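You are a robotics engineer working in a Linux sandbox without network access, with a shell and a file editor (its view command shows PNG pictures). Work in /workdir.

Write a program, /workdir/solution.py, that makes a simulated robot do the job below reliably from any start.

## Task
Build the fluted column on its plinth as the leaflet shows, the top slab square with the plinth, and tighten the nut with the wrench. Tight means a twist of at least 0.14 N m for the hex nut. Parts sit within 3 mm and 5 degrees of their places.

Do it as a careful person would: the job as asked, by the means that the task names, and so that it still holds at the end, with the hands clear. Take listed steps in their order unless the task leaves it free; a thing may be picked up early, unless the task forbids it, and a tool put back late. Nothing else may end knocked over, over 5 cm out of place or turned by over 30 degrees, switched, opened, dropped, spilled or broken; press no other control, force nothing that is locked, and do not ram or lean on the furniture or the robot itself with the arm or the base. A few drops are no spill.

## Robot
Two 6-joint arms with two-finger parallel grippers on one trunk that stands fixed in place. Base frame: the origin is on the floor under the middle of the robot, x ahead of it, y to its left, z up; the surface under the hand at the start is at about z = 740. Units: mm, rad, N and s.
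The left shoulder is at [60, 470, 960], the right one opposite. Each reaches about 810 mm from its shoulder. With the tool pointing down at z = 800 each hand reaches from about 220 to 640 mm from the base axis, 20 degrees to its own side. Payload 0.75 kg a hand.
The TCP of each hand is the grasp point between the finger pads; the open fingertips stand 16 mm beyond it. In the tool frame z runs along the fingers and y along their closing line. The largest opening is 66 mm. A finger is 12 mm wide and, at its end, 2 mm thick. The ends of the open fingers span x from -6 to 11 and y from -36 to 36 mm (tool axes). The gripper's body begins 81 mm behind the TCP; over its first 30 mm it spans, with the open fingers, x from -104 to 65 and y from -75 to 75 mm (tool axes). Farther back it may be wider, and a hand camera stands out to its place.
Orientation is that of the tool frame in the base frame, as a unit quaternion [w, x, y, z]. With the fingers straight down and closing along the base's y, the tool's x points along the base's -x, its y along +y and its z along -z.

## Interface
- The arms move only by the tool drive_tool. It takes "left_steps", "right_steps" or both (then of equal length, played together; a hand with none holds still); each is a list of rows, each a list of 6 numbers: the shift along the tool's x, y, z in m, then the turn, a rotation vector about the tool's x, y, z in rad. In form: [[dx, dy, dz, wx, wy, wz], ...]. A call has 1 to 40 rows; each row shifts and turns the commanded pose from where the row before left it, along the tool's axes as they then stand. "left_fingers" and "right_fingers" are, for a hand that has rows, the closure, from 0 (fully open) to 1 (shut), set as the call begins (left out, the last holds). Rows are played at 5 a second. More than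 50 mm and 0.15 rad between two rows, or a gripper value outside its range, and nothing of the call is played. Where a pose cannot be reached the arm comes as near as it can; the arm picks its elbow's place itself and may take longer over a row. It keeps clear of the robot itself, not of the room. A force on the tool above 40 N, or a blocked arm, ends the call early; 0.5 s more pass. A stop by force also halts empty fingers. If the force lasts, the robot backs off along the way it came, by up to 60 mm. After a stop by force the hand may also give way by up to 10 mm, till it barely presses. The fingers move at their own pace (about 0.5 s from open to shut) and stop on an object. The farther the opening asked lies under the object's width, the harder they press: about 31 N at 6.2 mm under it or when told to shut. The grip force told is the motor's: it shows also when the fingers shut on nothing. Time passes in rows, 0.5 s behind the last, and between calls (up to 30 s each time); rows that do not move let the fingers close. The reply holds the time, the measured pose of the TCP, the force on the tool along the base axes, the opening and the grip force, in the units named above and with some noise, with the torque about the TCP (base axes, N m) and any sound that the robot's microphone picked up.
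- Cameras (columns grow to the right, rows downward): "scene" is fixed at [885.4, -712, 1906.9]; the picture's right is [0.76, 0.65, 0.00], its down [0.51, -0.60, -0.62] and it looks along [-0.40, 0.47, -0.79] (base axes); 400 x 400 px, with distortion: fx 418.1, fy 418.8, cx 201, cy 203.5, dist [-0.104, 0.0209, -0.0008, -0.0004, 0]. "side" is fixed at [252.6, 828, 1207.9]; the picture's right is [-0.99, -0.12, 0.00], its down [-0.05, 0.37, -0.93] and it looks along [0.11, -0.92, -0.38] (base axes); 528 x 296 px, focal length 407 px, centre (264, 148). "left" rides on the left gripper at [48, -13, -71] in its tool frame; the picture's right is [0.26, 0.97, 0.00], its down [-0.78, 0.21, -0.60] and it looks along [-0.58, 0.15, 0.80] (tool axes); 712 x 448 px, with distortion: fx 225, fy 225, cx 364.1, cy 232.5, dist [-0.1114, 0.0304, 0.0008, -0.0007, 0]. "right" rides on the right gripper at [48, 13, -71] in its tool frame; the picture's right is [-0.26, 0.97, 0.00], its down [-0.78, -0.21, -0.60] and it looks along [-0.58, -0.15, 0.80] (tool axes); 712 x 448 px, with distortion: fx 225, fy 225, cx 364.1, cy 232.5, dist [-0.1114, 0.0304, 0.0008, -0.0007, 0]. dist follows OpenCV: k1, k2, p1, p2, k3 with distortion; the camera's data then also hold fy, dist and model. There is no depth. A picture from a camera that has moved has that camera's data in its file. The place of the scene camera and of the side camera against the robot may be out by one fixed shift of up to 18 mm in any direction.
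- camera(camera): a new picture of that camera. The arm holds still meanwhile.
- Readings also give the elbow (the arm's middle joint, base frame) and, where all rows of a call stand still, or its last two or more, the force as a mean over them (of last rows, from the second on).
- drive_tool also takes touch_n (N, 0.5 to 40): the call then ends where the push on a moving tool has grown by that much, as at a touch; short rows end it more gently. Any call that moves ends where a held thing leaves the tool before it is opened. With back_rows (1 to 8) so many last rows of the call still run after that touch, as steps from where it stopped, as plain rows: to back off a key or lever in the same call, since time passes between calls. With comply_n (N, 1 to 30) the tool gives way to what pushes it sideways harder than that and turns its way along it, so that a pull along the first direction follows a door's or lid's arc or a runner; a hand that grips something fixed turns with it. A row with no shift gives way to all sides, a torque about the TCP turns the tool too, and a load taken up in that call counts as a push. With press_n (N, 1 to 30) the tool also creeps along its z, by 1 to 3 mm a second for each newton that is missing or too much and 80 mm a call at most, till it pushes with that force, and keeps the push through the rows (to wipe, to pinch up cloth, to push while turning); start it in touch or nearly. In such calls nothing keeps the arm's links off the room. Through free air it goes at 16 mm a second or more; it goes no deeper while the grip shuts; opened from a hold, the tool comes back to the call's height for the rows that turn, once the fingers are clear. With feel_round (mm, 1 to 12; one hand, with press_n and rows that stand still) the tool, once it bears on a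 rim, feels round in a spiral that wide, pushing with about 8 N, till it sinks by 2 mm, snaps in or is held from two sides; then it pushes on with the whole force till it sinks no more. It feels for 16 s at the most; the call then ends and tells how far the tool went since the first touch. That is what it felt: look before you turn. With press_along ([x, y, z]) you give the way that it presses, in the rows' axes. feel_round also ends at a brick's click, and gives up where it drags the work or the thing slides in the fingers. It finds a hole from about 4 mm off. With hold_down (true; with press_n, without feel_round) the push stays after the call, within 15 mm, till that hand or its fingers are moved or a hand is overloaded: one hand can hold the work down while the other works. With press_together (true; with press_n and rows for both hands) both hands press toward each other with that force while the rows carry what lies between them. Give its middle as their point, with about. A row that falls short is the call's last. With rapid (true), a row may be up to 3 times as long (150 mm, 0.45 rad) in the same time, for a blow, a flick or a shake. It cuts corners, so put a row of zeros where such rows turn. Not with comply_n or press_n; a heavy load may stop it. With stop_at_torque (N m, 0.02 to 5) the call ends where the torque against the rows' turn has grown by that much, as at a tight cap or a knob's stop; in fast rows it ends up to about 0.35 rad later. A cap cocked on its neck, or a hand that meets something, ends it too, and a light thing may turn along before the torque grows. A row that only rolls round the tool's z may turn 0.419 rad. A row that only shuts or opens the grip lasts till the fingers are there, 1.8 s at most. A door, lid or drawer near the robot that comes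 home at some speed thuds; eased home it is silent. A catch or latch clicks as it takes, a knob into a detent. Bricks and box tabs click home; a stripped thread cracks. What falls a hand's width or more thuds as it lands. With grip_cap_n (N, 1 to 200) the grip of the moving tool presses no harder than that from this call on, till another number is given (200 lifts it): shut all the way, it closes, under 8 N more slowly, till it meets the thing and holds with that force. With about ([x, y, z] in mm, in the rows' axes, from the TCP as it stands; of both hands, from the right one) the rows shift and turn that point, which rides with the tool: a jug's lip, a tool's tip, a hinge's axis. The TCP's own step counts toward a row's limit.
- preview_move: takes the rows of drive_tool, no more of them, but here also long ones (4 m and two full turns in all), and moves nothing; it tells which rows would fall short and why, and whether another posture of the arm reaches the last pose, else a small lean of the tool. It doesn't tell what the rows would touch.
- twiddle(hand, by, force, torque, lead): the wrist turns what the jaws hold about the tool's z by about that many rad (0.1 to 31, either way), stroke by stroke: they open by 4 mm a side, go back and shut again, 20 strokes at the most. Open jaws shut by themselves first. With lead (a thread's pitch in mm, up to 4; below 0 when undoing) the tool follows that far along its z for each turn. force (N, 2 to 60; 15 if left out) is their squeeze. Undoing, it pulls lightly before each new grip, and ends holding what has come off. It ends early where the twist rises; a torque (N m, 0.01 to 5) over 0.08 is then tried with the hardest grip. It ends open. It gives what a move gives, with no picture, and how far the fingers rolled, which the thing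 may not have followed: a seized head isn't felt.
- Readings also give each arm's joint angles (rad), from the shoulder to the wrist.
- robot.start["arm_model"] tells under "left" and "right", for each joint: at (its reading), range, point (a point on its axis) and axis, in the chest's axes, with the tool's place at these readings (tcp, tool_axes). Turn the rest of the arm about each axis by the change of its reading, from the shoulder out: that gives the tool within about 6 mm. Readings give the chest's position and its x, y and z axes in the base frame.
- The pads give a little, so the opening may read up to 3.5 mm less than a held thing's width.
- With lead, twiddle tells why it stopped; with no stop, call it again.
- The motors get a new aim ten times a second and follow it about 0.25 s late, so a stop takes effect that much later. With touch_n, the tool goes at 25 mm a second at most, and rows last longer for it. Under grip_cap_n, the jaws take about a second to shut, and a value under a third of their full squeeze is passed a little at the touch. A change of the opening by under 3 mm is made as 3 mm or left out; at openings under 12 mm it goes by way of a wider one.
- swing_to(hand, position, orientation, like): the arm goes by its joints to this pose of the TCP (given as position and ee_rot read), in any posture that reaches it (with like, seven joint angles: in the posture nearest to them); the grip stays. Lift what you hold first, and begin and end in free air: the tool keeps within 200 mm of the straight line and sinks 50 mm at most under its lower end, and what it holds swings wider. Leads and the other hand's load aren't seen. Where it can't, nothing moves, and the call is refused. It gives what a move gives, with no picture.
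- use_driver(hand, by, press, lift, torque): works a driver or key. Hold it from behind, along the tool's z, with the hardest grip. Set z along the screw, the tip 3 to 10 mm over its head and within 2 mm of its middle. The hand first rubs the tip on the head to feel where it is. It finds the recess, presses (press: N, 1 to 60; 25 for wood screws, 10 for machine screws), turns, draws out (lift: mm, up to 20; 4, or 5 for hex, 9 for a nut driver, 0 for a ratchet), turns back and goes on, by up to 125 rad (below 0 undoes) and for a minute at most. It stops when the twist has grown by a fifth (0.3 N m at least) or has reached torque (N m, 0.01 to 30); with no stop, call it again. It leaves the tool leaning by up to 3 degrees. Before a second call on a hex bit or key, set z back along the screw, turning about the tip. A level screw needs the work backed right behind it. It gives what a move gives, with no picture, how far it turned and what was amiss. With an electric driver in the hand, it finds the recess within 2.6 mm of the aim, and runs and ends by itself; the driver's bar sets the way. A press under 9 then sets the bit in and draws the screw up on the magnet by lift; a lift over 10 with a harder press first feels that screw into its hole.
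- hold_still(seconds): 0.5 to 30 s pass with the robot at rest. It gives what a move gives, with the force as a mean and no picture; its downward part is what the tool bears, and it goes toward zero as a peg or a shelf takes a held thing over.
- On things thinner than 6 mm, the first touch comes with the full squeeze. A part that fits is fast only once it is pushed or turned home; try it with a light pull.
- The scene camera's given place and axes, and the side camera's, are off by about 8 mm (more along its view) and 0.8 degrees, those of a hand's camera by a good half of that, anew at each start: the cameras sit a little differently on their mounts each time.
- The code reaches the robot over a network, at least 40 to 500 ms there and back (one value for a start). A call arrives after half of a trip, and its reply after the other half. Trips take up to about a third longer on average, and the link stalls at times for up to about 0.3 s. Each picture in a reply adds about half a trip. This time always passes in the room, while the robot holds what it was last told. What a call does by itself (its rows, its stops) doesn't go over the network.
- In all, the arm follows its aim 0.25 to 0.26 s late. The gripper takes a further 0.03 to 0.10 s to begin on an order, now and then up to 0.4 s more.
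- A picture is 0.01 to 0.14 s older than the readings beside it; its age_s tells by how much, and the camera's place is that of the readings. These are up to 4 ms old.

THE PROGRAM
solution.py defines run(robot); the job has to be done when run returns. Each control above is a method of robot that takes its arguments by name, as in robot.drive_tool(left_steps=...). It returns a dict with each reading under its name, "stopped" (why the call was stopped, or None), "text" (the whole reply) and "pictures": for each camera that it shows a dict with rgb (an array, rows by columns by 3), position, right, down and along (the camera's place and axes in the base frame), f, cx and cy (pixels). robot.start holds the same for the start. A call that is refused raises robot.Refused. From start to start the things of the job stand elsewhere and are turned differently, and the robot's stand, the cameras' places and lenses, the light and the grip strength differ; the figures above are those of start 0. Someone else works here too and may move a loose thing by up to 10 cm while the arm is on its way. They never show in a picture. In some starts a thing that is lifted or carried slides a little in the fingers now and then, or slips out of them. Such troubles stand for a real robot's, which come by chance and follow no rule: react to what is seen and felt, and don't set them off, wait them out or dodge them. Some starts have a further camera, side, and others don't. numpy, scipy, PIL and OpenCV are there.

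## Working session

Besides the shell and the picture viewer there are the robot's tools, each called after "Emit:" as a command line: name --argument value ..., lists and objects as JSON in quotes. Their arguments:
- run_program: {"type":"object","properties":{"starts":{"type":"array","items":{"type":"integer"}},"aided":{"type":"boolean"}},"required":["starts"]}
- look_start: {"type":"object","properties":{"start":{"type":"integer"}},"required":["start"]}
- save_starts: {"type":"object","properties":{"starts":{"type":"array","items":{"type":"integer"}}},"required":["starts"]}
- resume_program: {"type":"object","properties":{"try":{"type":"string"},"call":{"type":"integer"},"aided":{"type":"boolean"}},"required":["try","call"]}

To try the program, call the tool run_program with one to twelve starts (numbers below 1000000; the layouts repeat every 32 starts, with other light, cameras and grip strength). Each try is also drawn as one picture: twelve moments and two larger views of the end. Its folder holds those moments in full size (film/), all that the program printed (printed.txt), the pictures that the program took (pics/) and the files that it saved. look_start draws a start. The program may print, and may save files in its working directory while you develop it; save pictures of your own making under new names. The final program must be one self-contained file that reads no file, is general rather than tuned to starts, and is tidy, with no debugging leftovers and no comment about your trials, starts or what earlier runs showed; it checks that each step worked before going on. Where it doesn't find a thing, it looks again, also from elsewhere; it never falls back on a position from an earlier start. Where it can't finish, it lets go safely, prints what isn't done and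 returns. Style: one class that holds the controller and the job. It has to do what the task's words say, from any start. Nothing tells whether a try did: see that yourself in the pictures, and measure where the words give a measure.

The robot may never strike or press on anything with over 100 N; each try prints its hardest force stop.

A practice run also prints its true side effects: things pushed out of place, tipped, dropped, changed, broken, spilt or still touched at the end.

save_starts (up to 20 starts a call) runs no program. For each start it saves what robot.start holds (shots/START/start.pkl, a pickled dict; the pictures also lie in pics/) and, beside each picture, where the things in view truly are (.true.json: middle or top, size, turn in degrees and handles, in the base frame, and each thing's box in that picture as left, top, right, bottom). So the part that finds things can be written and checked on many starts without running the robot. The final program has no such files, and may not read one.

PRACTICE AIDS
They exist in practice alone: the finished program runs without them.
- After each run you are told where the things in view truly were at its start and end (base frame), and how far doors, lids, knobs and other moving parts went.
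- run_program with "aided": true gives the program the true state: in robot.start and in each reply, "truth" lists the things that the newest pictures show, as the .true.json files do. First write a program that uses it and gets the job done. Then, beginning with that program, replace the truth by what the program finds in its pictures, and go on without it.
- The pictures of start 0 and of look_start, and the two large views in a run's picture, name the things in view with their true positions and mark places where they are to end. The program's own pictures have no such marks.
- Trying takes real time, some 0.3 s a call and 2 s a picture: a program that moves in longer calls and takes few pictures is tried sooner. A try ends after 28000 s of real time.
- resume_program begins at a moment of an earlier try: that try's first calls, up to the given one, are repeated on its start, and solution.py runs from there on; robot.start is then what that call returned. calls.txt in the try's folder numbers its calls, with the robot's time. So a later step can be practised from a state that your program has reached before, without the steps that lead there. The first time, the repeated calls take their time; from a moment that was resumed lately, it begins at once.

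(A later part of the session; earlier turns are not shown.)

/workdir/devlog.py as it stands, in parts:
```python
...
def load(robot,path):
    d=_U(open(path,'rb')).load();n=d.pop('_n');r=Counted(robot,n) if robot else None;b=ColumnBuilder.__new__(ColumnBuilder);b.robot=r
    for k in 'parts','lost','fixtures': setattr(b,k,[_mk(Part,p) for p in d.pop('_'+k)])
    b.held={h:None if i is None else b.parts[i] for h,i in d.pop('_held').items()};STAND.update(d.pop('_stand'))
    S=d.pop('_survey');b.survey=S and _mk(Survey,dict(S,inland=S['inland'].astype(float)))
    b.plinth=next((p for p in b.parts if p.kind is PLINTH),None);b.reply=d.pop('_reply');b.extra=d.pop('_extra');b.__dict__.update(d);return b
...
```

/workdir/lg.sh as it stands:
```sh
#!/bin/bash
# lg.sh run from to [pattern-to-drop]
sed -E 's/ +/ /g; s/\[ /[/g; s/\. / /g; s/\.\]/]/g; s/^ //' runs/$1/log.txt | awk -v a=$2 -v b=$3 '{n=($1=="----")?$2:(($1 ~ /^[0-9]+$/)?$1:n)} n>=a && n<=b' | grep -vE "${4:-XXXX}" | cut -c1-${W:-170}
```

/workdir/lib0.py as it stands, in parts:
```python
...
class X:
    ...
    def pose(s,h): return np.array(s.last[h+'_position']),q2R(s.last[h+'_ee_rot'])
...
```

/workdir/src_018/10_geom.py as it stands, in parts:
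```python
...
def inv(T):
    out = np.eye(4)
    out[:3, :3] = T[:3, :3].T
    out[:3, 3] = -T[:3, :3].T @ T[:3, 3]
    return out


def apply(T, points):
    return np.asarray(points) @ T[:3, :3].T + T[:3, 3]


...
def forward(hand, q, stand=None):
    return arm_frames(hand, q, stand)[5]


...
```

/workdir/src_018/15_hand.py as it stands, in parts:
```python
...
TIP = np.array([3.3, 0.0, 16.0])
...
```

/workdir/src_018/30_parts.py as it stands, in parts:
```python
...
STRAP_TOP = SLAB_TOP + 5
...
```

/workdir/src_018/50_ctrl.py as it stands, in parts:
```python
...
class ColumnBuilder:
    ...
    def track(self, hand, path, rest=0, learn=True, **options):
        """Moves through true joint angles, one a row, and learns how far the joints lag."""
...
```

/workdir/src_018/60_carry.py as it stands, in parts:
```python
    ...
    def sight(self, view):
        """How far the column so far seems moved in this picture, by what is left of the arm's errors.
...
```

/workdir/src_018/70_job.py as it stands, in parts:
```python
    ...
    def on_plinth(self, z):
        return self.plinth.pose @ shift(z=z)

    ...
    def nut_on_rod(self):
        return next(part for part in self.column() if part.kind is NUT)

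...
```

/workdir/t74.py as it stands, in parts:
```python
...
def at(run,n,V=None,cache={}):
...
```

```bash
cd /workdir && grep -B1 "on_flats" runs/018_start219/log.txt | grep -v "^--" | paste - - | sed -E 's/ +/ /g; s/doubt \[[^]]*\]//; s/.*gauge//; s/[0-9]+ [0-9]+s on_flats//; s/slab.*//' | cut -c1-190; W=170 ./lg.sh 018_start219 640 727 "zzz"; python3 - <<'EOF'
import pickle,numpy as np
T=pickle.load(open('/workdir/runs/018_start219/track.pkl','rb'))
print([k for k in T[0]])
for t in T:
    if 700<t['n']<727: print(t['n'],len(t['commands']),t['opt'],t['F'],{k:t[k] for k in t if k in('w','g','width','M')})
EOF
```

```text
 score 0.60 n346  moved [ 0. -0.1 -0.3 -0.3 0. -0.1] local [ 1.1 0.6 -0.1]	  True jaw [-0.5 0.1 -1.1 -0.2 0.2] radial-7 yaw 38 nut T[ 0. 1. 202.] y-171.0 t0 
 score 0.61 n403  moved [-0. -0.1 0.4 -0.3 -0.2 -0. ] local [ 1.3 0.3 -0.3]	  True jaw [-0.4 0.3 -0.7 -0.7 -0. ] radial-25 yaw 20 nut T[ 0. 1. 202.] y175.0 t0 
 score 0.55 n459  moved [-0. -0. -0. -0.5 0. -0. ] local [ 0.9 0.2 -0.5]	  True jaw [-0.7 -0.1 -0.7 -0.4 0.3] radial-37 yaw 8 nut T[ 0. 1. 202.] y163.0 t0 
 score 0.58 n322  moved [ 0.3 1.6 9. -1.2 -4.3 0.8] local [1.2 2.1 1.1]	  False jaw [-3.2 1.5 6.7 -1. -3.7] radial+26 yaw 72 nut T[ 3. 10. 205.] y144.0 t3 
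 score 0.59 n331  moved [-0.2 -1. 8. -1.8 -4.9 -0.4] local [1.3 0.4 1.4]	  False jaw [ 1.3 1.8 7.2 -1.6 -4.6] radial+25 yaw 71 nut T[ 3. 12. 206.] y135.0 t4 
 score 0.58 n346  moved [-0.9 1.1 11.5 -2. -6.8 -0.2] local [1. 1.6 2.3]	  False jaw [-1.9 1.6 10.2 -1.8 -6.5] radial+26 yaw 71 nut T[ 4. 10. 206.] y130.0 t3 
 score 0.59 n369  moved [-0.8 -0.7 -0.9 -0.3 -0.3 -0.4] local [ 2.5 0.5 -1.2]	  True jaw [-1.6 0.1 -1.4 -0.4 0.3] radial-6 yaw 39 nut T[ 1. 1. 202.] y130.0 t0 
 score 0.56 n463  moved [ 0.3 -0.4 0.8 -0.7 -0. -0.2] local [ 2.6 0.2 -0.8]	  True jaw [-1. 0.7 2.1 -0.9 0.2] radial-25 yaw 21 nut T[ 1. 1. 202.] y116.0 t0 
 score 0.53 n503  moved [-0.5 0.2 -0.8 0.6 0.2 -0.1] local [ 1.7 0.3 -1.6]	  True jaw [-1.5 0.5 2.6 0.4 0.5] radial-37 yaw 8 nut T[ 1. 1. 202.] y104.0 t0 
 score 0.61 n329  moved [ 0.1 1.3 6.5 -1. -3.8 0.9] local [ 0.3 -0.1 -0.6]	  False jaw [ 1.3 1.7 6. -0.8 -3.5] radial+27 yaw 72 nut T[ 2. 12. 205.] y80.0 t4 
 score 0.64 n297  moved [ 0.2 1. 4.5 -0.7 -2.4 0.6] local [0.9 2.4 1.6]	  False jaw [-2.9 2.2 3.5 -0.3 -2. ] radial+27 yaw 73 nut T[ 1. 12. 205.] y80.0 t3 
 score 0.55 n294  moved [-0.1 0.5 6.2 -2.3 -3.4 0.2] local [1.2 2.7 1.7]	  False jaw [-1.3 2.7 5.5 -2.4 -3.1] radial+27 yaw 72 nut T[ 2. 13. 205.] y74.0 t4 
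 score 0.59 n303  moved [-0.3 -0.9 8.3 -1.5 -5. -0.6] local [0.9 2.6 2. ]	  False jaw [-0.6 0.4 6.7 -1.1 -4.5] radial+26 yaw 71 nut T[ 4. 13. 206.] y71.0 t4 
 score 0.58 n305  moved [ 0.4 2.1 6.9 -1. -3.7 0.6] local [0.6 1.1 2.1]	  False jaw [-2.5 1. 4.9 -1.2 -3.4] radial+13 yaw 58 nut T[ 6. 8. 205.] y67.0 t3 
 score 0.55 n315  moved [-0.3 0.3 3.5 -1.1 -3.1 0.1] local [ 0.4 -0.3 0.1]	  False jaw [ 0.3 1.5 5.8 -1. -2.9] radial+12 yaw 57 nut T[ 7. 8. 206.] y62.0 t3 
 score 0.59 n324  moved [ 0.1 -1.1 7.3 -1. -3.6 -0.6] local [-0.2 -0. -0. ]	  False jaw [-0.3 -2.4 7.3 -1. -3.1] radial+11 yaw 57 nut T[ 9. 6. 205.] y57.0 t3 
 score 0.54 n370  moved [-0.3 -1.4 3.4 -0.7 -1.9 -0.9] local [ 0. 0.4 -0.2]	  False jaw [-0.8 -3.1 3.9 -0.9 -1.4] radial-17 yaw 28 nut T[ 10. 2. 205.] y66.0 t3 
 score 0.61 n356  moved [-0.2 0.7 0.1 -1. -0.2 0.5] local [ 0.7 0.1 -0.2]	  True jaw [-0.3 0.1 -0.3 -1. -0.1] radial-15 yaw 30 nut T[ 1. 0. 201.] y64.0 t0 
 score 0.57 n381  moved [ 0.1 0. -0.4 0.9 -0.1 0.1] local [ 1.5 0.2 -0.6]	  True jaw [-0.9 0.1 1.5 0.7 -0.2] radial-33 yaw 12 nut T[ 1. 0. 201.] y47.0 t0 
 score 0.59 n421  moved [ 0.1 -0.7 4.1 -0.8 -1.9 -0.5] local [1.1 0. 0.2]	  True jaw [ 0.4 -0. 2.3 -1. -1.6] radial-50 yaw -4 nut T[ 1. 0. 201.] y31.0 t0 
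 score 0.62 n312  moved [-0.1 0.9 5.9 -0.6 -3.6 0.5] local [ 0.5 -0.2 -0.4]	 False jaw [-0.7 -0. 5.8 -0.7 -3.1] radial+13 yaw 58 nut T[ 6. 10. 206.] y48.0 t3 
 score 0.54 n304  moved [ 0.2 0.8 7.4 -0.7 -3.9 0.4] local [0.8 2.4 2. ]	 False jaw [-2.6 2. 5.5 -0.4 -3.3] radial+16 yaw 61 nut T[ 6. 9. 205.] y12.0 t3 
 score 0.56 n315  moved [-0.3 0.3 5.8 -2.3 -3.6 0.2] local [1.1 3.2 2.7]	 False jaw [-2. 1.4 6. -2.2 -3.5] radial+16 yaw 61 nut T[ 6. 10. 205.] y4.0 t3 
 score 0.60 n328  moved [-0.3 -0.3 4.3 -1.7 -3.1 -0.2] local [-0. -0. -0.2]	 False jaw [ 2.7 0.3 8.3 -1.6 -2.8] radial+15 yaw 61 nut T[ 9. 10. 206.] y2.0 t4 
 score 0.63 n380  moved [-0.2 -0.2 0.3 0.7 -0.4 -0.2] local [ 0.7 0.8 -0.1]	 True jaw [-0.2 0.1 -0.4 0.7 -0.3] radial-12 yaw 33 nut T[ 1. 1. 201.] y6.0 t0 
 score 0.60 n381  moved [-0.3 -1.4 -0.6 -1.4 0.5 -0.7] local [ 1.1 0.9 -0.5]	 True jaw [-0.3 -0.5 -1. -1.9 0.7] radial-32 yaw 14 nut T[ 1. 1. 201.] y-12.0 t0 
 score 0.55 n416  moved [ 0.1 0.1 4.6 0.2 -2.4 -0.1] local [0.6 0.9 0.1]	 True jaw [ 0.4 -0.4 0.3 -0.5 -1.8] radial-45 yaw 0 nut T[ 1. 1. 201.] y-25.0 t0 
 score 0.58 n405  moved [-1. -2. 3.8 -1.2 -2.5 -1.4] local [ 0.5 -0. -0.1]	 True jaw [-1.9 -1.9 3. -1.5 -1.9] radial-25 yaw 20 nut T[ 11. 2. 204.] y-26.0 t3 
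 score 0.58 n431  moved [ 0.1 0.7 -1.5 -0.9 1.3 0.4] local [ 0.8 -0. -0. ]	 True jaw [-1.9 0. 2.3 -0.9 1.3] radial-43 yaw 2 nut T[ 6. 1. 203.] y-29.0 t2 
 score 0.60 n340  moved [-0.2 -0.7 3.9 -0.6 -2.4 -0.5] local [-0.5 0.4 -0.1]	 False jaw [ 0.2 -0.9 5.5 -0.7 -2.5] radial+19 yaw 64 nut T[ 0. 0. 201.] y-23.0 t0 
 score 0.61 n341  moved [-0. -0.3 7.6 -1.3 -4.4 -0.3] local [-0.3 -0. -0.5]	 False jaw [ 1.8 1. 11.5 -1.3 -4.9] radial+19 yaw 64 nut T[ 0. 0. 201.] y-23.0 t0 
640 1165s spot_nut z5.00 behind -2 T[-1 -1 206] y75.0 t0
646 1182s spot_nut z4.76 behind -0 T[-1 -1 206] y-45.0 t0
652 1198s spot_nut z4.21 behind -2 T[-1 -1 206] y-165.0 t0
658 1215s spot_nut z4.11 behind -2 T[-1 -1 205] y75.0 t0
664 1231s spot_nut z3.45 behind -4 T[-1 -1 205] y-45.0 t0
670 1247s spot_nut z2.78 behind -2 T[-1 -1 204] y-165.0 t0
677 1265s spot_nut z2.21 behind -2 T[-1 -1 204] y75.0 t0
685 1283s spot_nut z2.00 behind -3 T[-1 -1 204] y-46.0 t0
691 1299s spot_nut z1.38 behind 0 T[-1 -1 203] y-163.0 t0
697 1315s spot_nut z1.06 behind -3 T[-1 -1 203] y76.0 t0
704 1332s spot_nut z0.32 behind -1 T[-1 -1 202] y-44.0 t0
712 1347s spot_nut z1.09 behind 0 T[-1 -1 202] y-133.0 t0
!! call 715 drive_tool stopped in row 9 (right hand): the held thing left the tool; the commanded pose is now the measured one []
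719 1360s spot_nut z0.68 behind 17 T[1 0 202] y-171.0 t0
!! call 722 drive_tool stopped in row 4 (right hand): the held thing left the tool; the commanded pose is now the measured one []
726 1372s spot_nut z0.72 behind 20 T[0 1 202] y-171.0 t0
---- 727 1374s cpu 72 next: ['tighten the nut']
['n', 'hand', 'q0', 'c0', 't0', 't', 'commands', 'rest', 'q', 'ok', 'opt', 'aim', 'held', 'F', 'M', 'w']
701 20 {} [-3.8, -9.8, 0.4] {'M': [0.17, -0.08, 0.13], 'w': 12.6}
702 0 {'right_fingers': 0.5757575757575757, 'grip_cap_n': 200} [-5.1, -8.7, -2.0] {'M': [0.13, -0.12, 0.16], 'w': 27.5}
703 17 {} [-9.9, -4.9, -1.5] {'M': [0.08, -0.13, -0.15], 'w': 27.5}
705 2 {} [12.1, 6.4, 0.7] {'M': [-0.09, 0.18, 0.13], 'w': 27.5}
706 1 {} [8.4, 5.2, -1.7] {'M': [0.06, -0.13, -0.17], 'w': 27.5}
707 1 {} [6.2, 3.4, -1.1] {'M': [-0.04, 0.16, 0.13], 'w': 27.5}
708 0 {'right_fingers': 1.0, 'grip_cap_n': 5.0} [9.0, 4.7, -1.3] {'M': [-0.09, 0.08, 0.13], 'w': 12.9}
709 15 {} [-4.4, -8.7, 0.3] {'M': [0.16, -0.02, 0.13], 'w': 12.9}
710 0 {'right_fingers': 0.5757575757575757, 'grip_cap_n': 200} [-4.2, -6.9, -0.2] {'M': [0.08, -0.03, 0.08], 'w': 27.9}
711 9 {} [-8.3, -4.6, 0.3] {'M': [0.02, -0.2, -0.1], 'w': 27.9}
713 2 {} [8.7, 5.8, -0.8] {'M': [-0.02, 0.15, 0.13], 'w': 27.9}
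714 0 {'right_fingers': 1.0, 'grip_cap_n': 5.0} [2.1, 3.8, -0.1] {'M': [0.16, -0.12, -0.12], 'w': 12.6}
716 0 {'right_fingers': 0.5757575757575757, 'grip_cap_n': 200} [2.0, 3.4, 1.0] {'M': [-0.21, 0.05, -0.06], 'w': 28.2}
718 9 {} [-8.1, -4.4, -0.6] {'M': [0.04, -0.14, -0.16], 'w': 28.2}
720 9 {} [-9.0, -4.5, -1.4] {'M': [0.03, -0.15, -0.12], 'w': 28.2}
721 0 {'right_fingers': 1.0, 'grip_cap_n': 5.0} [-5.9, -6.6, 4.8] {'M': [0.08, -0.04, -0.09], 'w': 5.8}
723 0 {'right_fingers': 0.5757575757575757, 'grip_cap_n': 200} [1.9, 0.4, 1.3] {'M': [-0.08, 0.17, 0.14], 'w': 27.9}
725 2 {} [-6.3, -4.6, -1.5] {'M': [0.11, -0.12, -0.14], 'w': 27.9}
```

```bash
cd /workdir && cat t70.py | head -30; cat > t129.py <<'EOF'
from t74 import *
run='018_start219';T=pickle.load(open(f'runs/{run}/track.pkl','rb'))
for n in (697,704,712,719,726):
    b,v=at(run,n);nut=b.nut_on_rod();loc=b.sight(v);print(n,'local at nut',(apply(loc,nut.pose[:3,3])-nut.pose[:3,3]).round(1))
    for t in T:
        if n<t['n']<n+7:
            P=inv(b.on_plinth(STRAP_TOP))@inv(loc)@forward('right',t['q']+b.errors['right'][:6]);print('    ',t['n'],apply(P,TIP).round(1),P[:3,2].round(2),'w',t['w'],list(t['opt'].values()))
EOF
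python3 t129.py; python3 t70.py 018_start219 712 719 726
```

```text
from dev import *
run=sys.argv[1];ns=list(map(int,sys.argv[2:]));S=shots(run)
ims=[]
for n in ns:
    v=min(S,key=lambda v:abs(v.n-n));ims.append(ov(v,1.4))
show(grid(ims,2))
697 local at nut [-0.9 -1.4  0.1]
     698 [ 2.4 -1.7  5.8] [-0.12  0.63 -0.77] w 27.5 []
     699 [-1.4  0.2  6.1] [-0.13  0.63 -0.77] w 27.5 []
     700 [-0.5  0.6  6.9] [-0.12  0.63 -0.77] w 12.6 [1.0, 5.0]
     701 [ 0.9 -0.   6.2] [ 0.62 -0.17 -0.77] w 12.6 []
     702 [-0.   0.5  6.3] [ 0.62 -0.17 -0.77] w 27.5 [0.5757575757575757, 200]
     703 [-1.3  0.6 10.1] [-0.16  0.62 -0.77] w 27.5 []
704 local at nut [-1.7 -1.   0.3]
     705 [ 1.9 -1.   5.7] [-0.15  0.62 -0.77] w 27.5 []
     706 [-2.1 -0.7  5.7] [-0.16  0.62 -0.77] w 27.5 []
     707 [-0.2  0.1  6.1] [-0.15  0.63 -0.77] w 27.5 []
     708 [0.7 0.5 7.1] [-0.14  0.63 -0.77] w 12.9 [1.0, 5.0]
     709 [ 0.1 -0.5  6.1] [ 0.63  0.15 -0.76] w 12.9 []
     710 [-0.1  0.1  6.2] [ 0.63  0.15 -0.76] w 27.9 [0.5757575757575757, 200]
712 local at nut [-1.5 -2.8  0.9]
     713 [ 0.8 -0.3  5.7] [ 0.18  0.62 -0.77] w 27.9 []
     714 [ 0.5 -1.2  4.3] [ 0.18  0.61 -0.77] w 12.6 [1.0, 5.0]
     716 [-0.2  1.7  8.8] [ 0.6   0.23 -0.76] w 28.2 [0.5757575757575757, 200]
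     718 [-0.9  0.5  9.6] [ 0.1   0.63 -0.77] w 28.2 []
719 local at nut [-0.4 -1.8  0.8]
     720 [-0.4  0.1  6.8] [-0.08  0.63 -0.77] w 28.2 []
     721 [ 1.7 -1.8  8.6] [-0.08  0.64 -0.77] w 5.8 [1.0, 5.0]
     723 [ 1.4 -1.5 11.3] [ 0.15  0.63 -0.76] w 27.9 [0.5757575757575757, 200]
     725 [-0.7  1.6 10. ] [ 0.14  0.63 -0.77] w 27.9 []
726 local at nut [-0.4 -1.3  0.9]
     727 [-0.   0.2 34.3] [ 0.14  0.62 -0.77] w 27.9 []
     728 [-1.2  1.6 36.3] [ 0.14  0.63 -0.77] w 25.2 [0.6136363636363636]
     730 [-180.6   69.6 -137.6] [ 0.    0.01 -1.  ] w 25.2 []
     732 [-180.    68.9 -163.5] [ 0.    0.01 -1.  ] w 25.2 []
```

View /workdir/v/a.png

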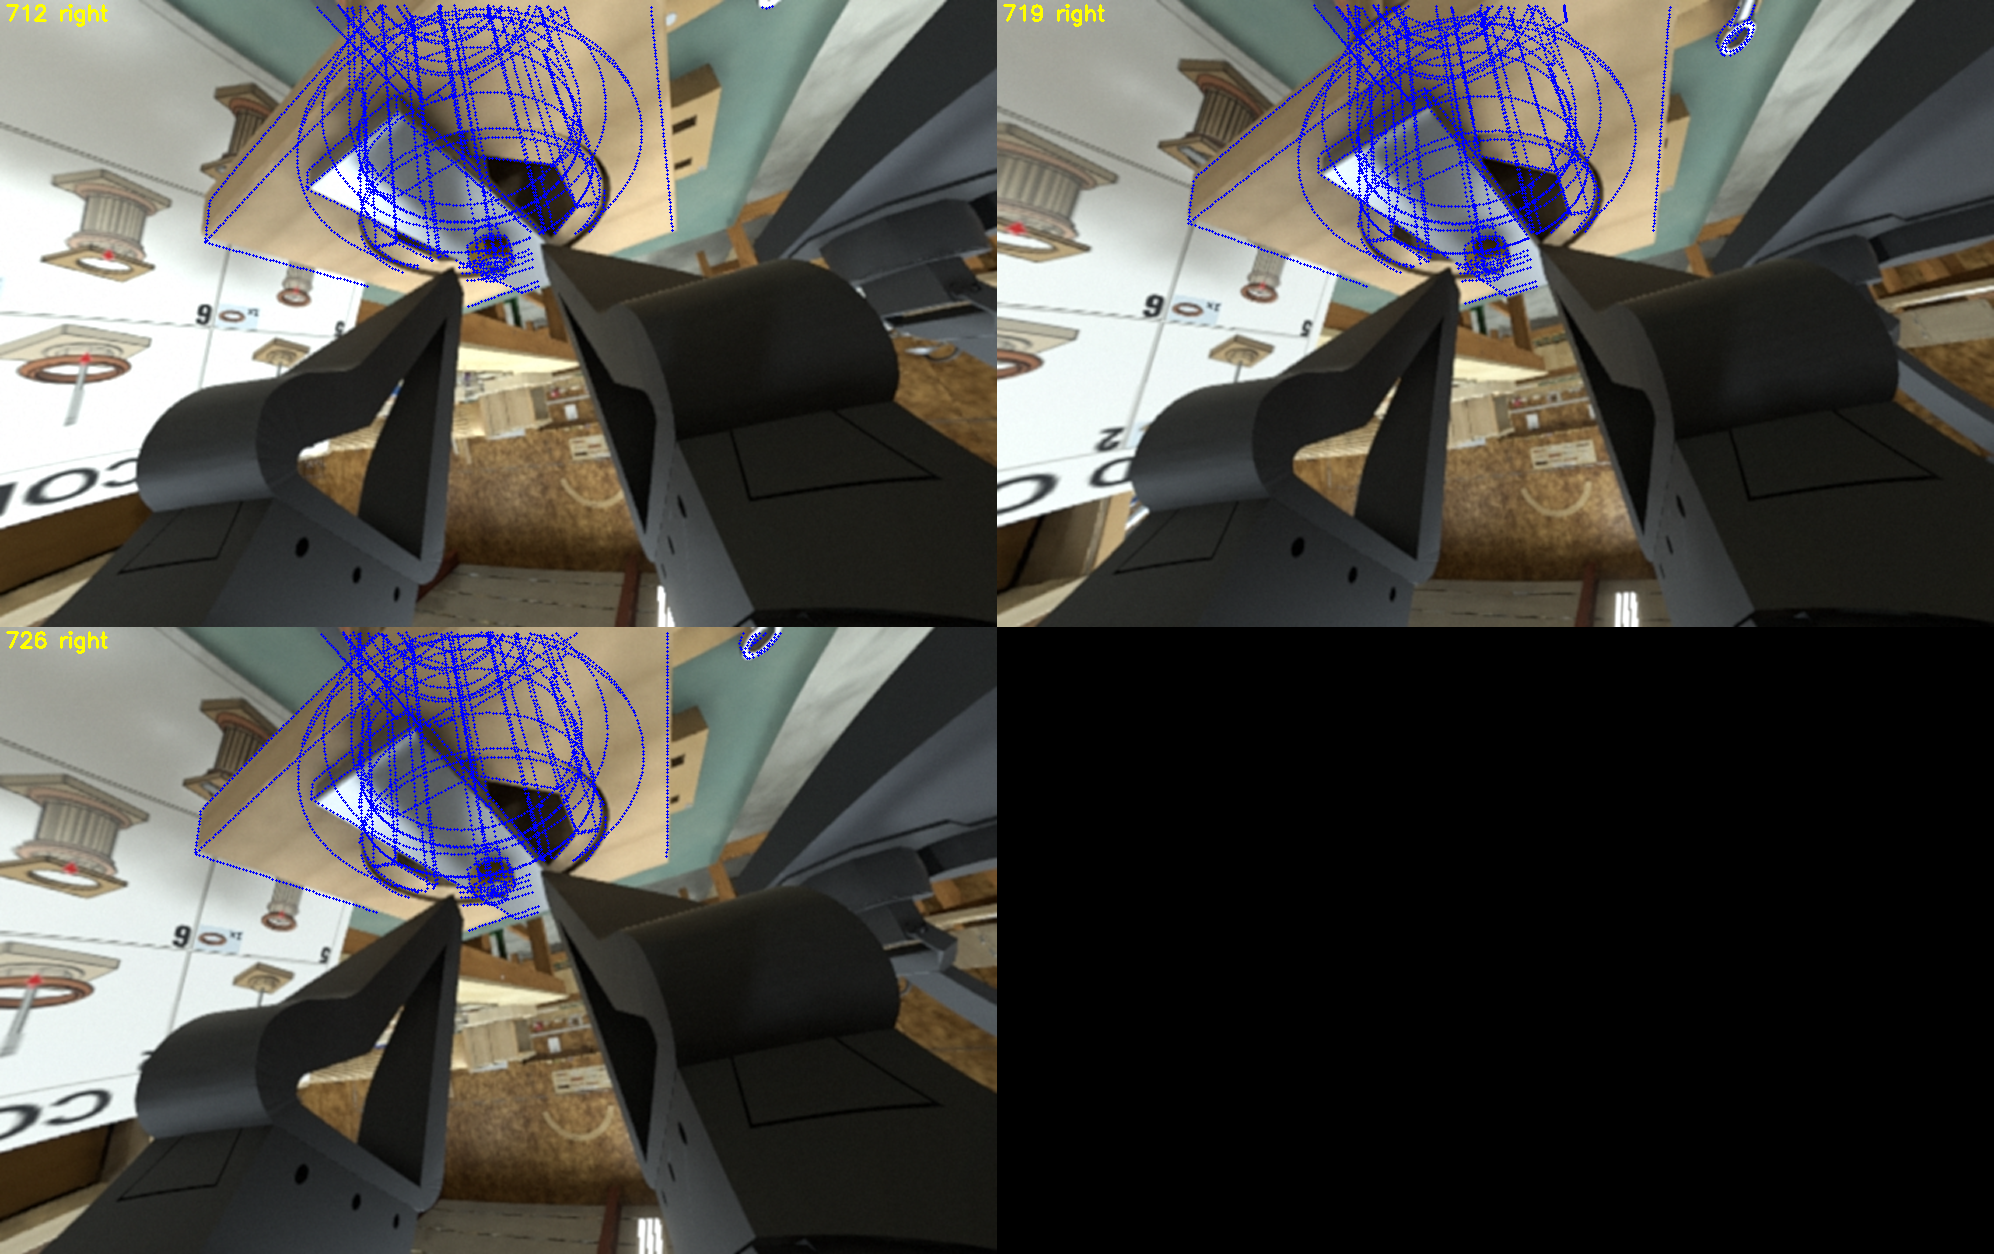

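```bash
cd /workdir && head -c 600 runs/018_start219/calls.txt; echo; grep -v "still_there\|free_hand\| guide \| check .*score 0.[5-9]" runs/018_start196/log.txt | sed -E 's/ +/ /g; s/doubt \[[^]]*\]//; s/local.*//' | cut -c1-150 | sed -n '3,75p'
```

```text
1 0.9 s swing_to
2 3.1 s drive_tool
3 4.1 s swing_to
4 6.3 s drive_tool
5 6.6 s preview_move
6 9.7 s drive_tool
7 10.0 s preview_move
8 15.4 s drive_tool
9 15.7 s camera
10 16.1 s preview_move
11 20.7 s drive_tool
12 21.0 s camera
13 21.4 s preview_move
14 24.1 s drive_tool
15 24.4 s camera
16 24.8 s preview_move
17 28.8 s drive_tool
18 29.1 s camera
19 29.5 s preview_move
20 34.9 s drive_tool
21 35.1 s camera
22 35.6 s preview_move
23 42.2 s drive_tool
24 42.5 s camera
25 42.9 s preview_move
26 48.3 s drive_tool
27 48.5 s camera
28 49.0 s preview_move
29 52.4 s drive_tool
30 52.6 s camera
31 
 70 110s find_workplace plinth [558.5 -63.9 738.3] G [-6.5 -3.9 -1.7] fixtures [('leaflet', [834.0, -201.0]), ('rack', [530.0, 176.0]), ('tool board',
 70 110s take_stock 20 views fitted 1 missing [] | stave[543, 345, 819] stave[330, 12, 820] stave[414, 337, 820] stave[361, 124, 820] stave[419, 2, 82
 84 140s take base ring right w15.5 lean -30 cost 4.9 width 14.5 at [ 406. -232. 739.]
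 88 150s gauge score 0.59 n379  moved [ 1. 1.1 1.8 -0.9 4.8 -2.3] 
 91 153s gauge score 0.58 n375  moved [-0. 0. 0.1 -0. 0.1 -0.1] 
 97 163s let_go off [ 0.7 -0.6 -0.3 -0. -0.3 -0. ] TRUE [-1. 1. 34.] r1.4 az135 yaw -154.0 tilt 0
---- 97 163s cpu 15 next: ['fit the stave']
 109 185s take stave left w28.8 lean -60 cost 19.7 width 27.8 at [628. 46. 739.]
 112 191s gauge score 0.79 n209  moved [ 0.8 -2.1 0.4 -0.7 -0.1 0.6] 
 122 204s let_go off [-0. -0.1 0.5 -0.2 -0.1 -0.1] TRUE [119. 412. 81.] r428.8 az74 yaw 30.0 tilt 0
 131 220s take stave left w9.6 lean -70 cost 6.0 width 8.5 at [682. 346. 739.]
 135 231s gauge score 0.88 n203  moved [-0.6 -0.5 -0.5 -0.1 0.2 -0.8] 
 151 253s gauge score 0.83 n458  moved [ 1.2 0.2 -1. 1.5 -0.3 -1.5] 
 154 258s let_go off [ 0.4 -0.3 -1.7 0.7 0.2 -0.6] TRUE [ 0. 36. 109.] r36.0 az90 yaw 89.0 tilt 0
---- 154 258s cpu 19 next: ['fit the stave']
 168 283s take stave right w9.6 lean -40 cost 3.0 width 8.6 at [328. 13. 740.]
 171 288s gauge score 0.72 n143  moved [ 0.3 -0. 0.2 0. 0.4 -1.9] 
 191 312s gauge score 0.63 n244  moved [ 1.3 3.6 -1.7 0.9 -0.5 -1.2] 
 194 316s let_go off [ 0.5 0.1 1.8 -0.2 0. -0.5] TRUE [-25. 27. 109.] r36.8 az133 yaw 135.0 tilt 0
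---- 194 316s cpu 22 next: ['fit the stave']
 206 335s take stave right w9.6 lean -40 cost 3.3 width 8.6 at [419. 0. 744.]
 209 340s gauge score 0.85 n119  moved [-0.1 -0. -0. -0. -0.3 0. ] 
 216 350s gauge score 0.79 n118  moved [ 0. -0.1 0.1 -0. -0.1 0.8] 
 219 354s let_go off [ 0. -0.2 0.8 0.5 -0. 0.7] TRUE [ 25. -24. 109.] r34.7 az-44 yaw -44.0 tilt 0
---- 219 354s cpu 24 next: ['fit the stave']
 228 368s take stave right w9.6 lean -50 cost 4.3 width 8.4 at [519. 79. 739.]
 234 379s gauge score 0.73 n183  moved [-0.1 1.3 -1. -1.6 -0.3 2.5] 
 239 386s gauge score 0.83 n118  moved [ 1.9 -0.2 0.1 -0. -0.8 1.1] 
 242 390s let_go off [-0.4 -1.4 0.6 0.2 0. 0.3] TRUE [ 0. -35. 109.] r35.0 az-90 yaw -90.0 tilt 0
---- 242 390s cpu 26 next: ['fit the stave']
 !! call 254 drive_tool stopped in row 5 (left hand): the held thing left the tool; the commanded pose is now the measured one []
Looking again, because the left arm was stopped: stopped in row 5 (left hand): the held thing left the tool; the commanded pose is now the measured on
---- 254 411s cpu 28 next: ['fit the stave'] (in doubt)
 ~~ call 255 heard thud
 325 522s take_stock 20 views fitted 6 missing [] | stave[361, 124, 820] stave[631, 99, 819] stave[543, 345, 819] flared[625, -238, 746] top sl[616, -
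 335 555s take stave left w9.6 lean -50 cost 6.1 width 8.5 at [631. 98. 739.]
 338 560s gauge score 0.73 n158  moved [-0.3 0.1 -0.1 -0. 0.2 1.7] 
 354 579s gauge score 0.52 n151  moved [-0.3 0.6 0.1 0. 0.2 2.2] 
 357 584s let_go off [-0.1 0.7 1.8 1.2 0.2 1.5] TRUE [-25. -26. 109.] r36.1 az-134 yaw -134.0 tilt 0
---- 357 584s cpu 48 next: ['fit the stave']
 368 601s take stave left w9.6 lean -50 cost 4.9 width 8.5 at [544. 345. 739.]
 371 606s gauge score 0.82 n132  moved [ 0.5 0.1 -0.4 0. -0.2 -0.8] 
 390 630s gauge score 0.76 n112  moved [-2.6 8. 2. 2.1 0.8 -0.1] 
 395 635s gauge score 0.58 n198  moved [-2.4 5.6 2.1 1. 0.9 1. ] 
 395 635s watch dist 242 elev 29 az-own 60
 404 645s gauge score 0.66 n103  moved [ 1.8 -0.2 0.5 -1.4 -0.8 1.3] 
 407 647s gauge score 0.63 n169  moved [ 1.3 -1.8 0.6 -0.8 -0.6 -0.5] 
 416 656s gauge score 0.66 n110  moved [-1. 1.3 -1.5 0.8 0.4 -0.1] 
 419 659s gauge score 0.62 n187  moved [ 0.7 2. 2.2 0.3 -0.4 -0. ] 
 431 672s gauge score 0.65 n115  moved [ 0.1 -2.4 -0.4 -0.1 0.1 -0.3] 
 434 674s gauge score 0.65 n174  moved [-1.9 5. 2. 0.2 0.6 1.1] 
Looking again, because the stave does not go into its slot.
---- 434 674s cpu 53 next: ['fit the stave'] (in doubt)
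 448 701s gauge score 0.66 n299  moved [ 1.3 -15.8 -3.6 -3.1 -0.4 -2.8] 
 454 710s let_go off [-2.1 -1.5 3. -0.4 0. -0.8] TRUE [-57. 410. 81.] r413.9 az98 yaw 122.0 tilt 0
 524 829s take_stock 20 views fitted 7 missing ['nut'] | stave[504, 347, 820] stave[361, 124, 820] flared[625, -238, 746] neck r[343, -349, 747]/ top 
 537 864s take stave left w9.6 lean -50 cost 5.2 width 8.5 at [506. 347. 739.]
 540 869s gauge score 0.82 n132  moved [ 0.3 0.1 0. 0. -0.1 -0.7] 
 553 885s gauge score 0.82 n54  moved [-0.7 0. 0.1 0. 0.3 -0. ] 
 558 892s gauge score 0.74 n148  moved [-0.9 3.5 1.2 0. 0.2 0.1] 
 558 892s watch dist 260 elev 26 az-own 63
 565 899s gauge score 0.76 n58  moved [-3.8 5.3 2.6 0.5 1.3 0.1] 
 569 904s let_go off [-1.3 0.4 0.3 0.2 0.2 -0.6] TRUE [ 25. 24. 109.] r34.7 az44 yaw 45.0 tilt 0
---- 569 904s cpu 75 next: ['fit the stave']
 585 935s take stave right w31.2 lean -20 cost 16.9 width 29.8 at [360. 122. 741.]
 588 940s gauge score 0.54 n387  moved [ 0.2 -0.4 -0.1 0.6 -0.1 0.3] 
 594 949s let_go off [ 0.8 2.4 1.3 0.1 -0.1 -5.1] TRUE [-101. -176. 81.] r202.9 az-120 yaw -1.0 tilt 0
 604 967s take stave right w9.6 lean -70 cost 10.2 width 8.5 at [ 456. -237. 739.]
 613 983s gauge score 0.66 n385  moved [-0.9 -4. -0.4 -0.4 -0. 1.2] 
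 635 1011s gauge score 0.57 n201  moved [-0.4 -3. 0.1 -1.3 -0.2 -3.9] 
 638 1016s let_go off [-0.9 -0.1 0.6 0.8 0.6 -1.2] TRUE [ 35. 2. 109.] r35.1 az3 yaw 2.0 tilt 0
---- 638 1016s cpu 80 next: ['fit the stave']
Looking again, because the stave is not where it was expected.
```

```bash
cd /workdir && for s in 223 205 210; do echo "=== $s"; grep "take \|Looking\|!!\|~~\|take_stock\|tug_\|set_aside\|inspect\|lay_flat" runs/018_start$s/log.txt | sed -E 's/ +/ /g; s/drive_tool stopped in//; s/the commanded pose.*//; s/Looking again, because/LA/; s/20 views fitted ([0-9]+) missing (\[[^]]*\]) \|/f\1 \2/; s/ (top sl|flared|neck r|spanne|base r|strap)\[[^]]*\]\/?//g' | grep -v "LA.*stopped" | cut -c1-140 | head -48; done
```

```text
=== 223
 70 106s take_stock f1 [] stave[625, 371, 823] stave[486, 183, 823] stave[456, 418, 822] stave[636, 112, 823] stave[402, 184, 823] stave[276
 82 139s take base ring right w15.5 lean -30 cost 5.1 width 14.4 at [ 309. -142. 742.]
 104 176s take strap right w28.0 lean -30 cost 4.9 width 27.6 at [498. -79. 742.]
 124 207s take stave left w9.6 lean 20 cost 2.6 width 8.6 at [276. 365. 745.]
 162 264s take stave left w9.6 lean -20 cost 2.6 width 8.6 at [455. 416. 743.]
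 184 297s take stave left w9.6 lean -20 cost 3.0 width 8.6 at [485. 185. 744.]
 210 335s take stave left w9.6 lean -20 cost 3.2 width 8.6 at [404. 185. 744.]
 237 376s take stave left w9.6 lean -40 cost 4.6 width 8.4 at [623. 373. 743.]
 263 415s take stave left w9.6 lean -50 cost 4.7 width 8.6 at [635. 112. 742.]
LA the stave is not between the fingers.
 364 586s take_stock f8 [] stave[769, 175, 748] stave[468, 146, 748] nut[343, 9, 749]
 364 586s set_aside [] False
LA the stave is not between the fingers.
 441 731s take_stock f8 [] stave[468, 146, 749] stave[485, 329, 778] nut[343, 9, 749]
 !! call 450  row 5 (left hand): the held thing left the tool; 
 521 878s take_stock f8 [] stave[467, 145, 748] stave[484, 328, 772]/ nut[342, 7, 749]
 531 915s take stave left w31.2 lean 30 cost 13.6 width 30.0 at [386. 142. 753.]
 549 952s take stave left w31.2 lean 20 cost 12.3 width 9.6 at [366. 596. 751.]
 !! call 551  row 9 (left hand): the held thing left the tool; 
 622 1067s take_stock f8 ['stave'] stave[605, 447, 748] nut[342, 7, 749]
LA the stave is not between the fingers.
 700 1200s take_stock f8 ['stave'] stave[591, 440, 748]/ nut[343, 8, 749]
LA the stave is not between the fingers.
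 782 1339s take_stock f8 [] stave[591, 440, 748]/ stave[484, 328, 771]/ nut[342, 8, 749]
 791 1368s take stave left w31.2 lean -30 cost 19.1 width 29.8 at [561. 516. 748.]
 810 1399s take stave left w9.6 lean -20 cost 8.6 width 8.6 at [498. 477. 743.]
LA the stave is not where it was expected.
 904 1548s take_stock f9 [] stave[761, 121, 749] nut[342, 8, 749]
 904 1548s set_aside [] False
LA the stave is not where it was expected.
 979 1686s take_stock f9 [] stave[760, 121, 749] nut[342, 8, 749]
LA the stave is not where it was expected.
1054 1817s take_stock f9 [] stave[760, 121, 749] nut[343, 8, 749]
LA the stave is not where it was expected.
1127 1954s take_stock f9 [] stave[760, 122, 748] nut[342, 7, 748]
LA the stave is not where it was expected.
1199 2082s take_stock f9 [] stave[760, 121, 748] nut[342, 8, 749]
LA the stave is not where it was expected.
=== 205
 70 121s take_stock f1 [] stave[455, 156, 819] stave[502, 159, 819] stave[646, 228, 819] stave[268, 355, 820] stave[583, 23, 819] stave[600,
 82 152s take base ring right w15.5 lean -30 cost 5.0 width 14.3 at [ 333. -171. 740.]
 108 200s take stave left w9.6 lean -30 cost 2.6 width 8.5 at [454. 156. 740.]
 139 245s take stave left w9.6 lean -20 cost 2.8 width 8.7 at [262. 295. 741.]
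 166 287s take stave left w9.6 lean 20 cost 2.6 width 8.7 at [269. 355. 741.]
 196 342s take stave left w9.6 lean -20 cost 3.3 width 8.7 at [501. 159. 740.]
 223 383s take stave right w9.6 lean -60 cost 4.2 width 8.3 at [583. 21. 739.]
 246 421s take stave left w9.6 lean -50 cost 4.6 width 8.5 at [598. 143. 739.]
LA the stave is not between the fingers.
 338 591s take_stock f8 [] stave[590, 91, 819] stave[753, 207, 744]/ nut[332, 17, 746]
 347 620s take stave left w28.8 lean -30 cost 14.0 width 27.9 at [589. 93. 739.]
 373 671s take stave left w31.2 lean -40 cost 14.8 width 29.1 at [672. 225. 746.]
LA the stave is not between the fingers.
 461 823s take_stock f9 [] stave[411, 522, 746]/ nut[331, 18, 746]
LA the stave is not between the fingers.
 540 969s take_stock f9 [] stave[416, 522, 745] nut[332, 17, 746]
 549 998s take stave left w31.2 lean -30 cost 12.3 width 29.9 at [391. 602. 745.]
 571 1038s take stave right w9.6 lean -40 cost 6.0 width 8.5 at [ 322. -152. 740.]
 592 1073s take neck ring right w10.0 lean -40 cost 4.4 width 7.7 at [ 340. -398. 740.]
 634 1148s take flared ring right w15.7 lean -40 cost 3.7 width 14.6 at [ 482. -159. 739.]
 666 1208s take top slab right w17.9 lean -40 cost 3.4 width 17.7 at [ 512. -390. 739.]
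 697 1262s take strap left w28.0 lean -30 cost 2.6 width 27.5 at [351. 148. 753.]
 736 1325s inspect_nut score 0.75 n253 tilt 0 z 7.1 TRUE c[ 0.37 -0.53 -2.21] yaw -81.0 tilt 0
 749 1346s take nut left w13.0 lean -20 cost 6.1 width 12.2 at [332. 18. 744.]
 !! call 1062  row 7 (left hand): the held thing left the tool; 
 !! call 1069  row 6 (left hand): the held thing left the tool; 
 !! call 1076  row 5 (left hand): the held thing left the tool; 
1090 1952s take spanner left w12.5 lean -10 cost 4.3 width 12.2 at [287. 16. 755.]
=== 210
 70 115s take_stock f1 [] stave[418, 377, 821] stave[541, 360, 822] stave[302, 378, 821] stave[645, 176, 822] stave[567, 33, 822] stave[260,
 80 143s take base ring right w15.5 lean -30 cost 5.1 width 13.0 at [ 307. -129. 742.]
 115 198s take stave left w9.6 lean -30 cost 3.3 width 8.6 at [566. 33. 741.]
 144 238s take stave left w9.6 lean 20 cost 2.6 width 8.6 at [301. 378. 742.]
 176 290s take stave left w9.6 lean -20 cost 2.7 width 8.6 at [417. 376. 742.]
 206 334s take stave left w9.6 lean -20 cost 3.1 width 8.6 at [539. 359. 743.]
 231 384s take stave left w9.6 lean -50 cost 4.7 width 8.6 at [615. 384. 742.]
 263 434s take stave left w9.6 lean -50 cost 5.0 width 8.6 at [646. 176. 741.]
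 297 492s take stave left w9.6 lean 0 cost 10.5 width 8.6 at [258. 250. 742.]
 317 525s take stave right w9.6 lean -50 cost 5.5 width 8.3 at [409. 162. 741.]
 349 574s take stave left w9.6 lean -70 cost 11.5 width 8.6 at [731. 190. 742.]
 376 618s take stave right w9.6 lean -30 cost 3.8 width 8.3 at [ 365. -195. 743.]
 !! call 378  row 6 (right hand): the held thing left the tool; 
 448 736s take_stock f9 [] stave[494, -141, 763]/ nut[340, 91, 747]
 !! call 459  row 3 (right hand): the held thing left the tool; 
 530 887s take_stock f9 [] stave[494, -137, 763]/ nut[340, 92, 748]
 !! call 539  row 3 (right hand): the held thing left the tool; 
 610 1031s take_stock f9 [] stave[495, -136, 762]/ nut[340, 91, 748]
LA the stave is not between the fingers.
 692 1176s take_stock f9 [] stave[494, -134, 762]/ nut[340, 91, 747]
 !! call 702  row 3 (right hand): the held thing left the tool; 
 773 1323s take_stock f9 [] stave[497, -143, 763]/ nut[340, 92, 747]
 786 1357s take stave right w31.2 lean 10 cost 14.5 width 30.2 at [ 419. -159. 770.]
 803 1390s take stave right w9.6 lean -30 cost 5.8 width 8.6 at [ 412. -380. 742.]
 823 1421s take neck ring right w10.0 lean -40 cost 4.3 width 8.3 at [ 312. -299. 741.]
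 861 1498s take flared ring right w15.7 lean -40 cost 3.8 width 14.4 at [ 512. -139. 742.]
 891 1553s take top slab right w17.9 lean -40 cost 3.8 width 17.6 at [ 531. -304. 742.]
 920 1601s take strap right w28.0 lean -50 cost 3.5 width 27.4 at [418. -89. 741.]
 955 1657s inspect_nut score 0.64 n232 tilt 0 z 5.3 TRUE c[ 0.23 -0.88 -0.48] yaw -92.0 tilt 0
LA the nut is not where it was expected.
1027 1782s take_stock f14 [] nut[316, 110, 748]
1036 1807s inspect_nut score 0.66 n250 tilt 0 z 5.6 TRUE c[ 1.1 -0.2 -0.83] yaw -89.0 tilt 0
1049 1828s take spanner left w12.5 lean 0 cost 5.0 width 12.2 at [290. 13. 757.]
1060 1847s set_aside ['spanner'] True
1069 1868s inspect_nut score 0.60 n276 tilt 0 z 5.5 TRUE c[ 0.86 -0.37 -0.73] yaw -89.0 tilt 0
1080 1883s take nut left w13.0 lean -30 cost 6.6 width 11.9 at [317. 110. 746.]
```

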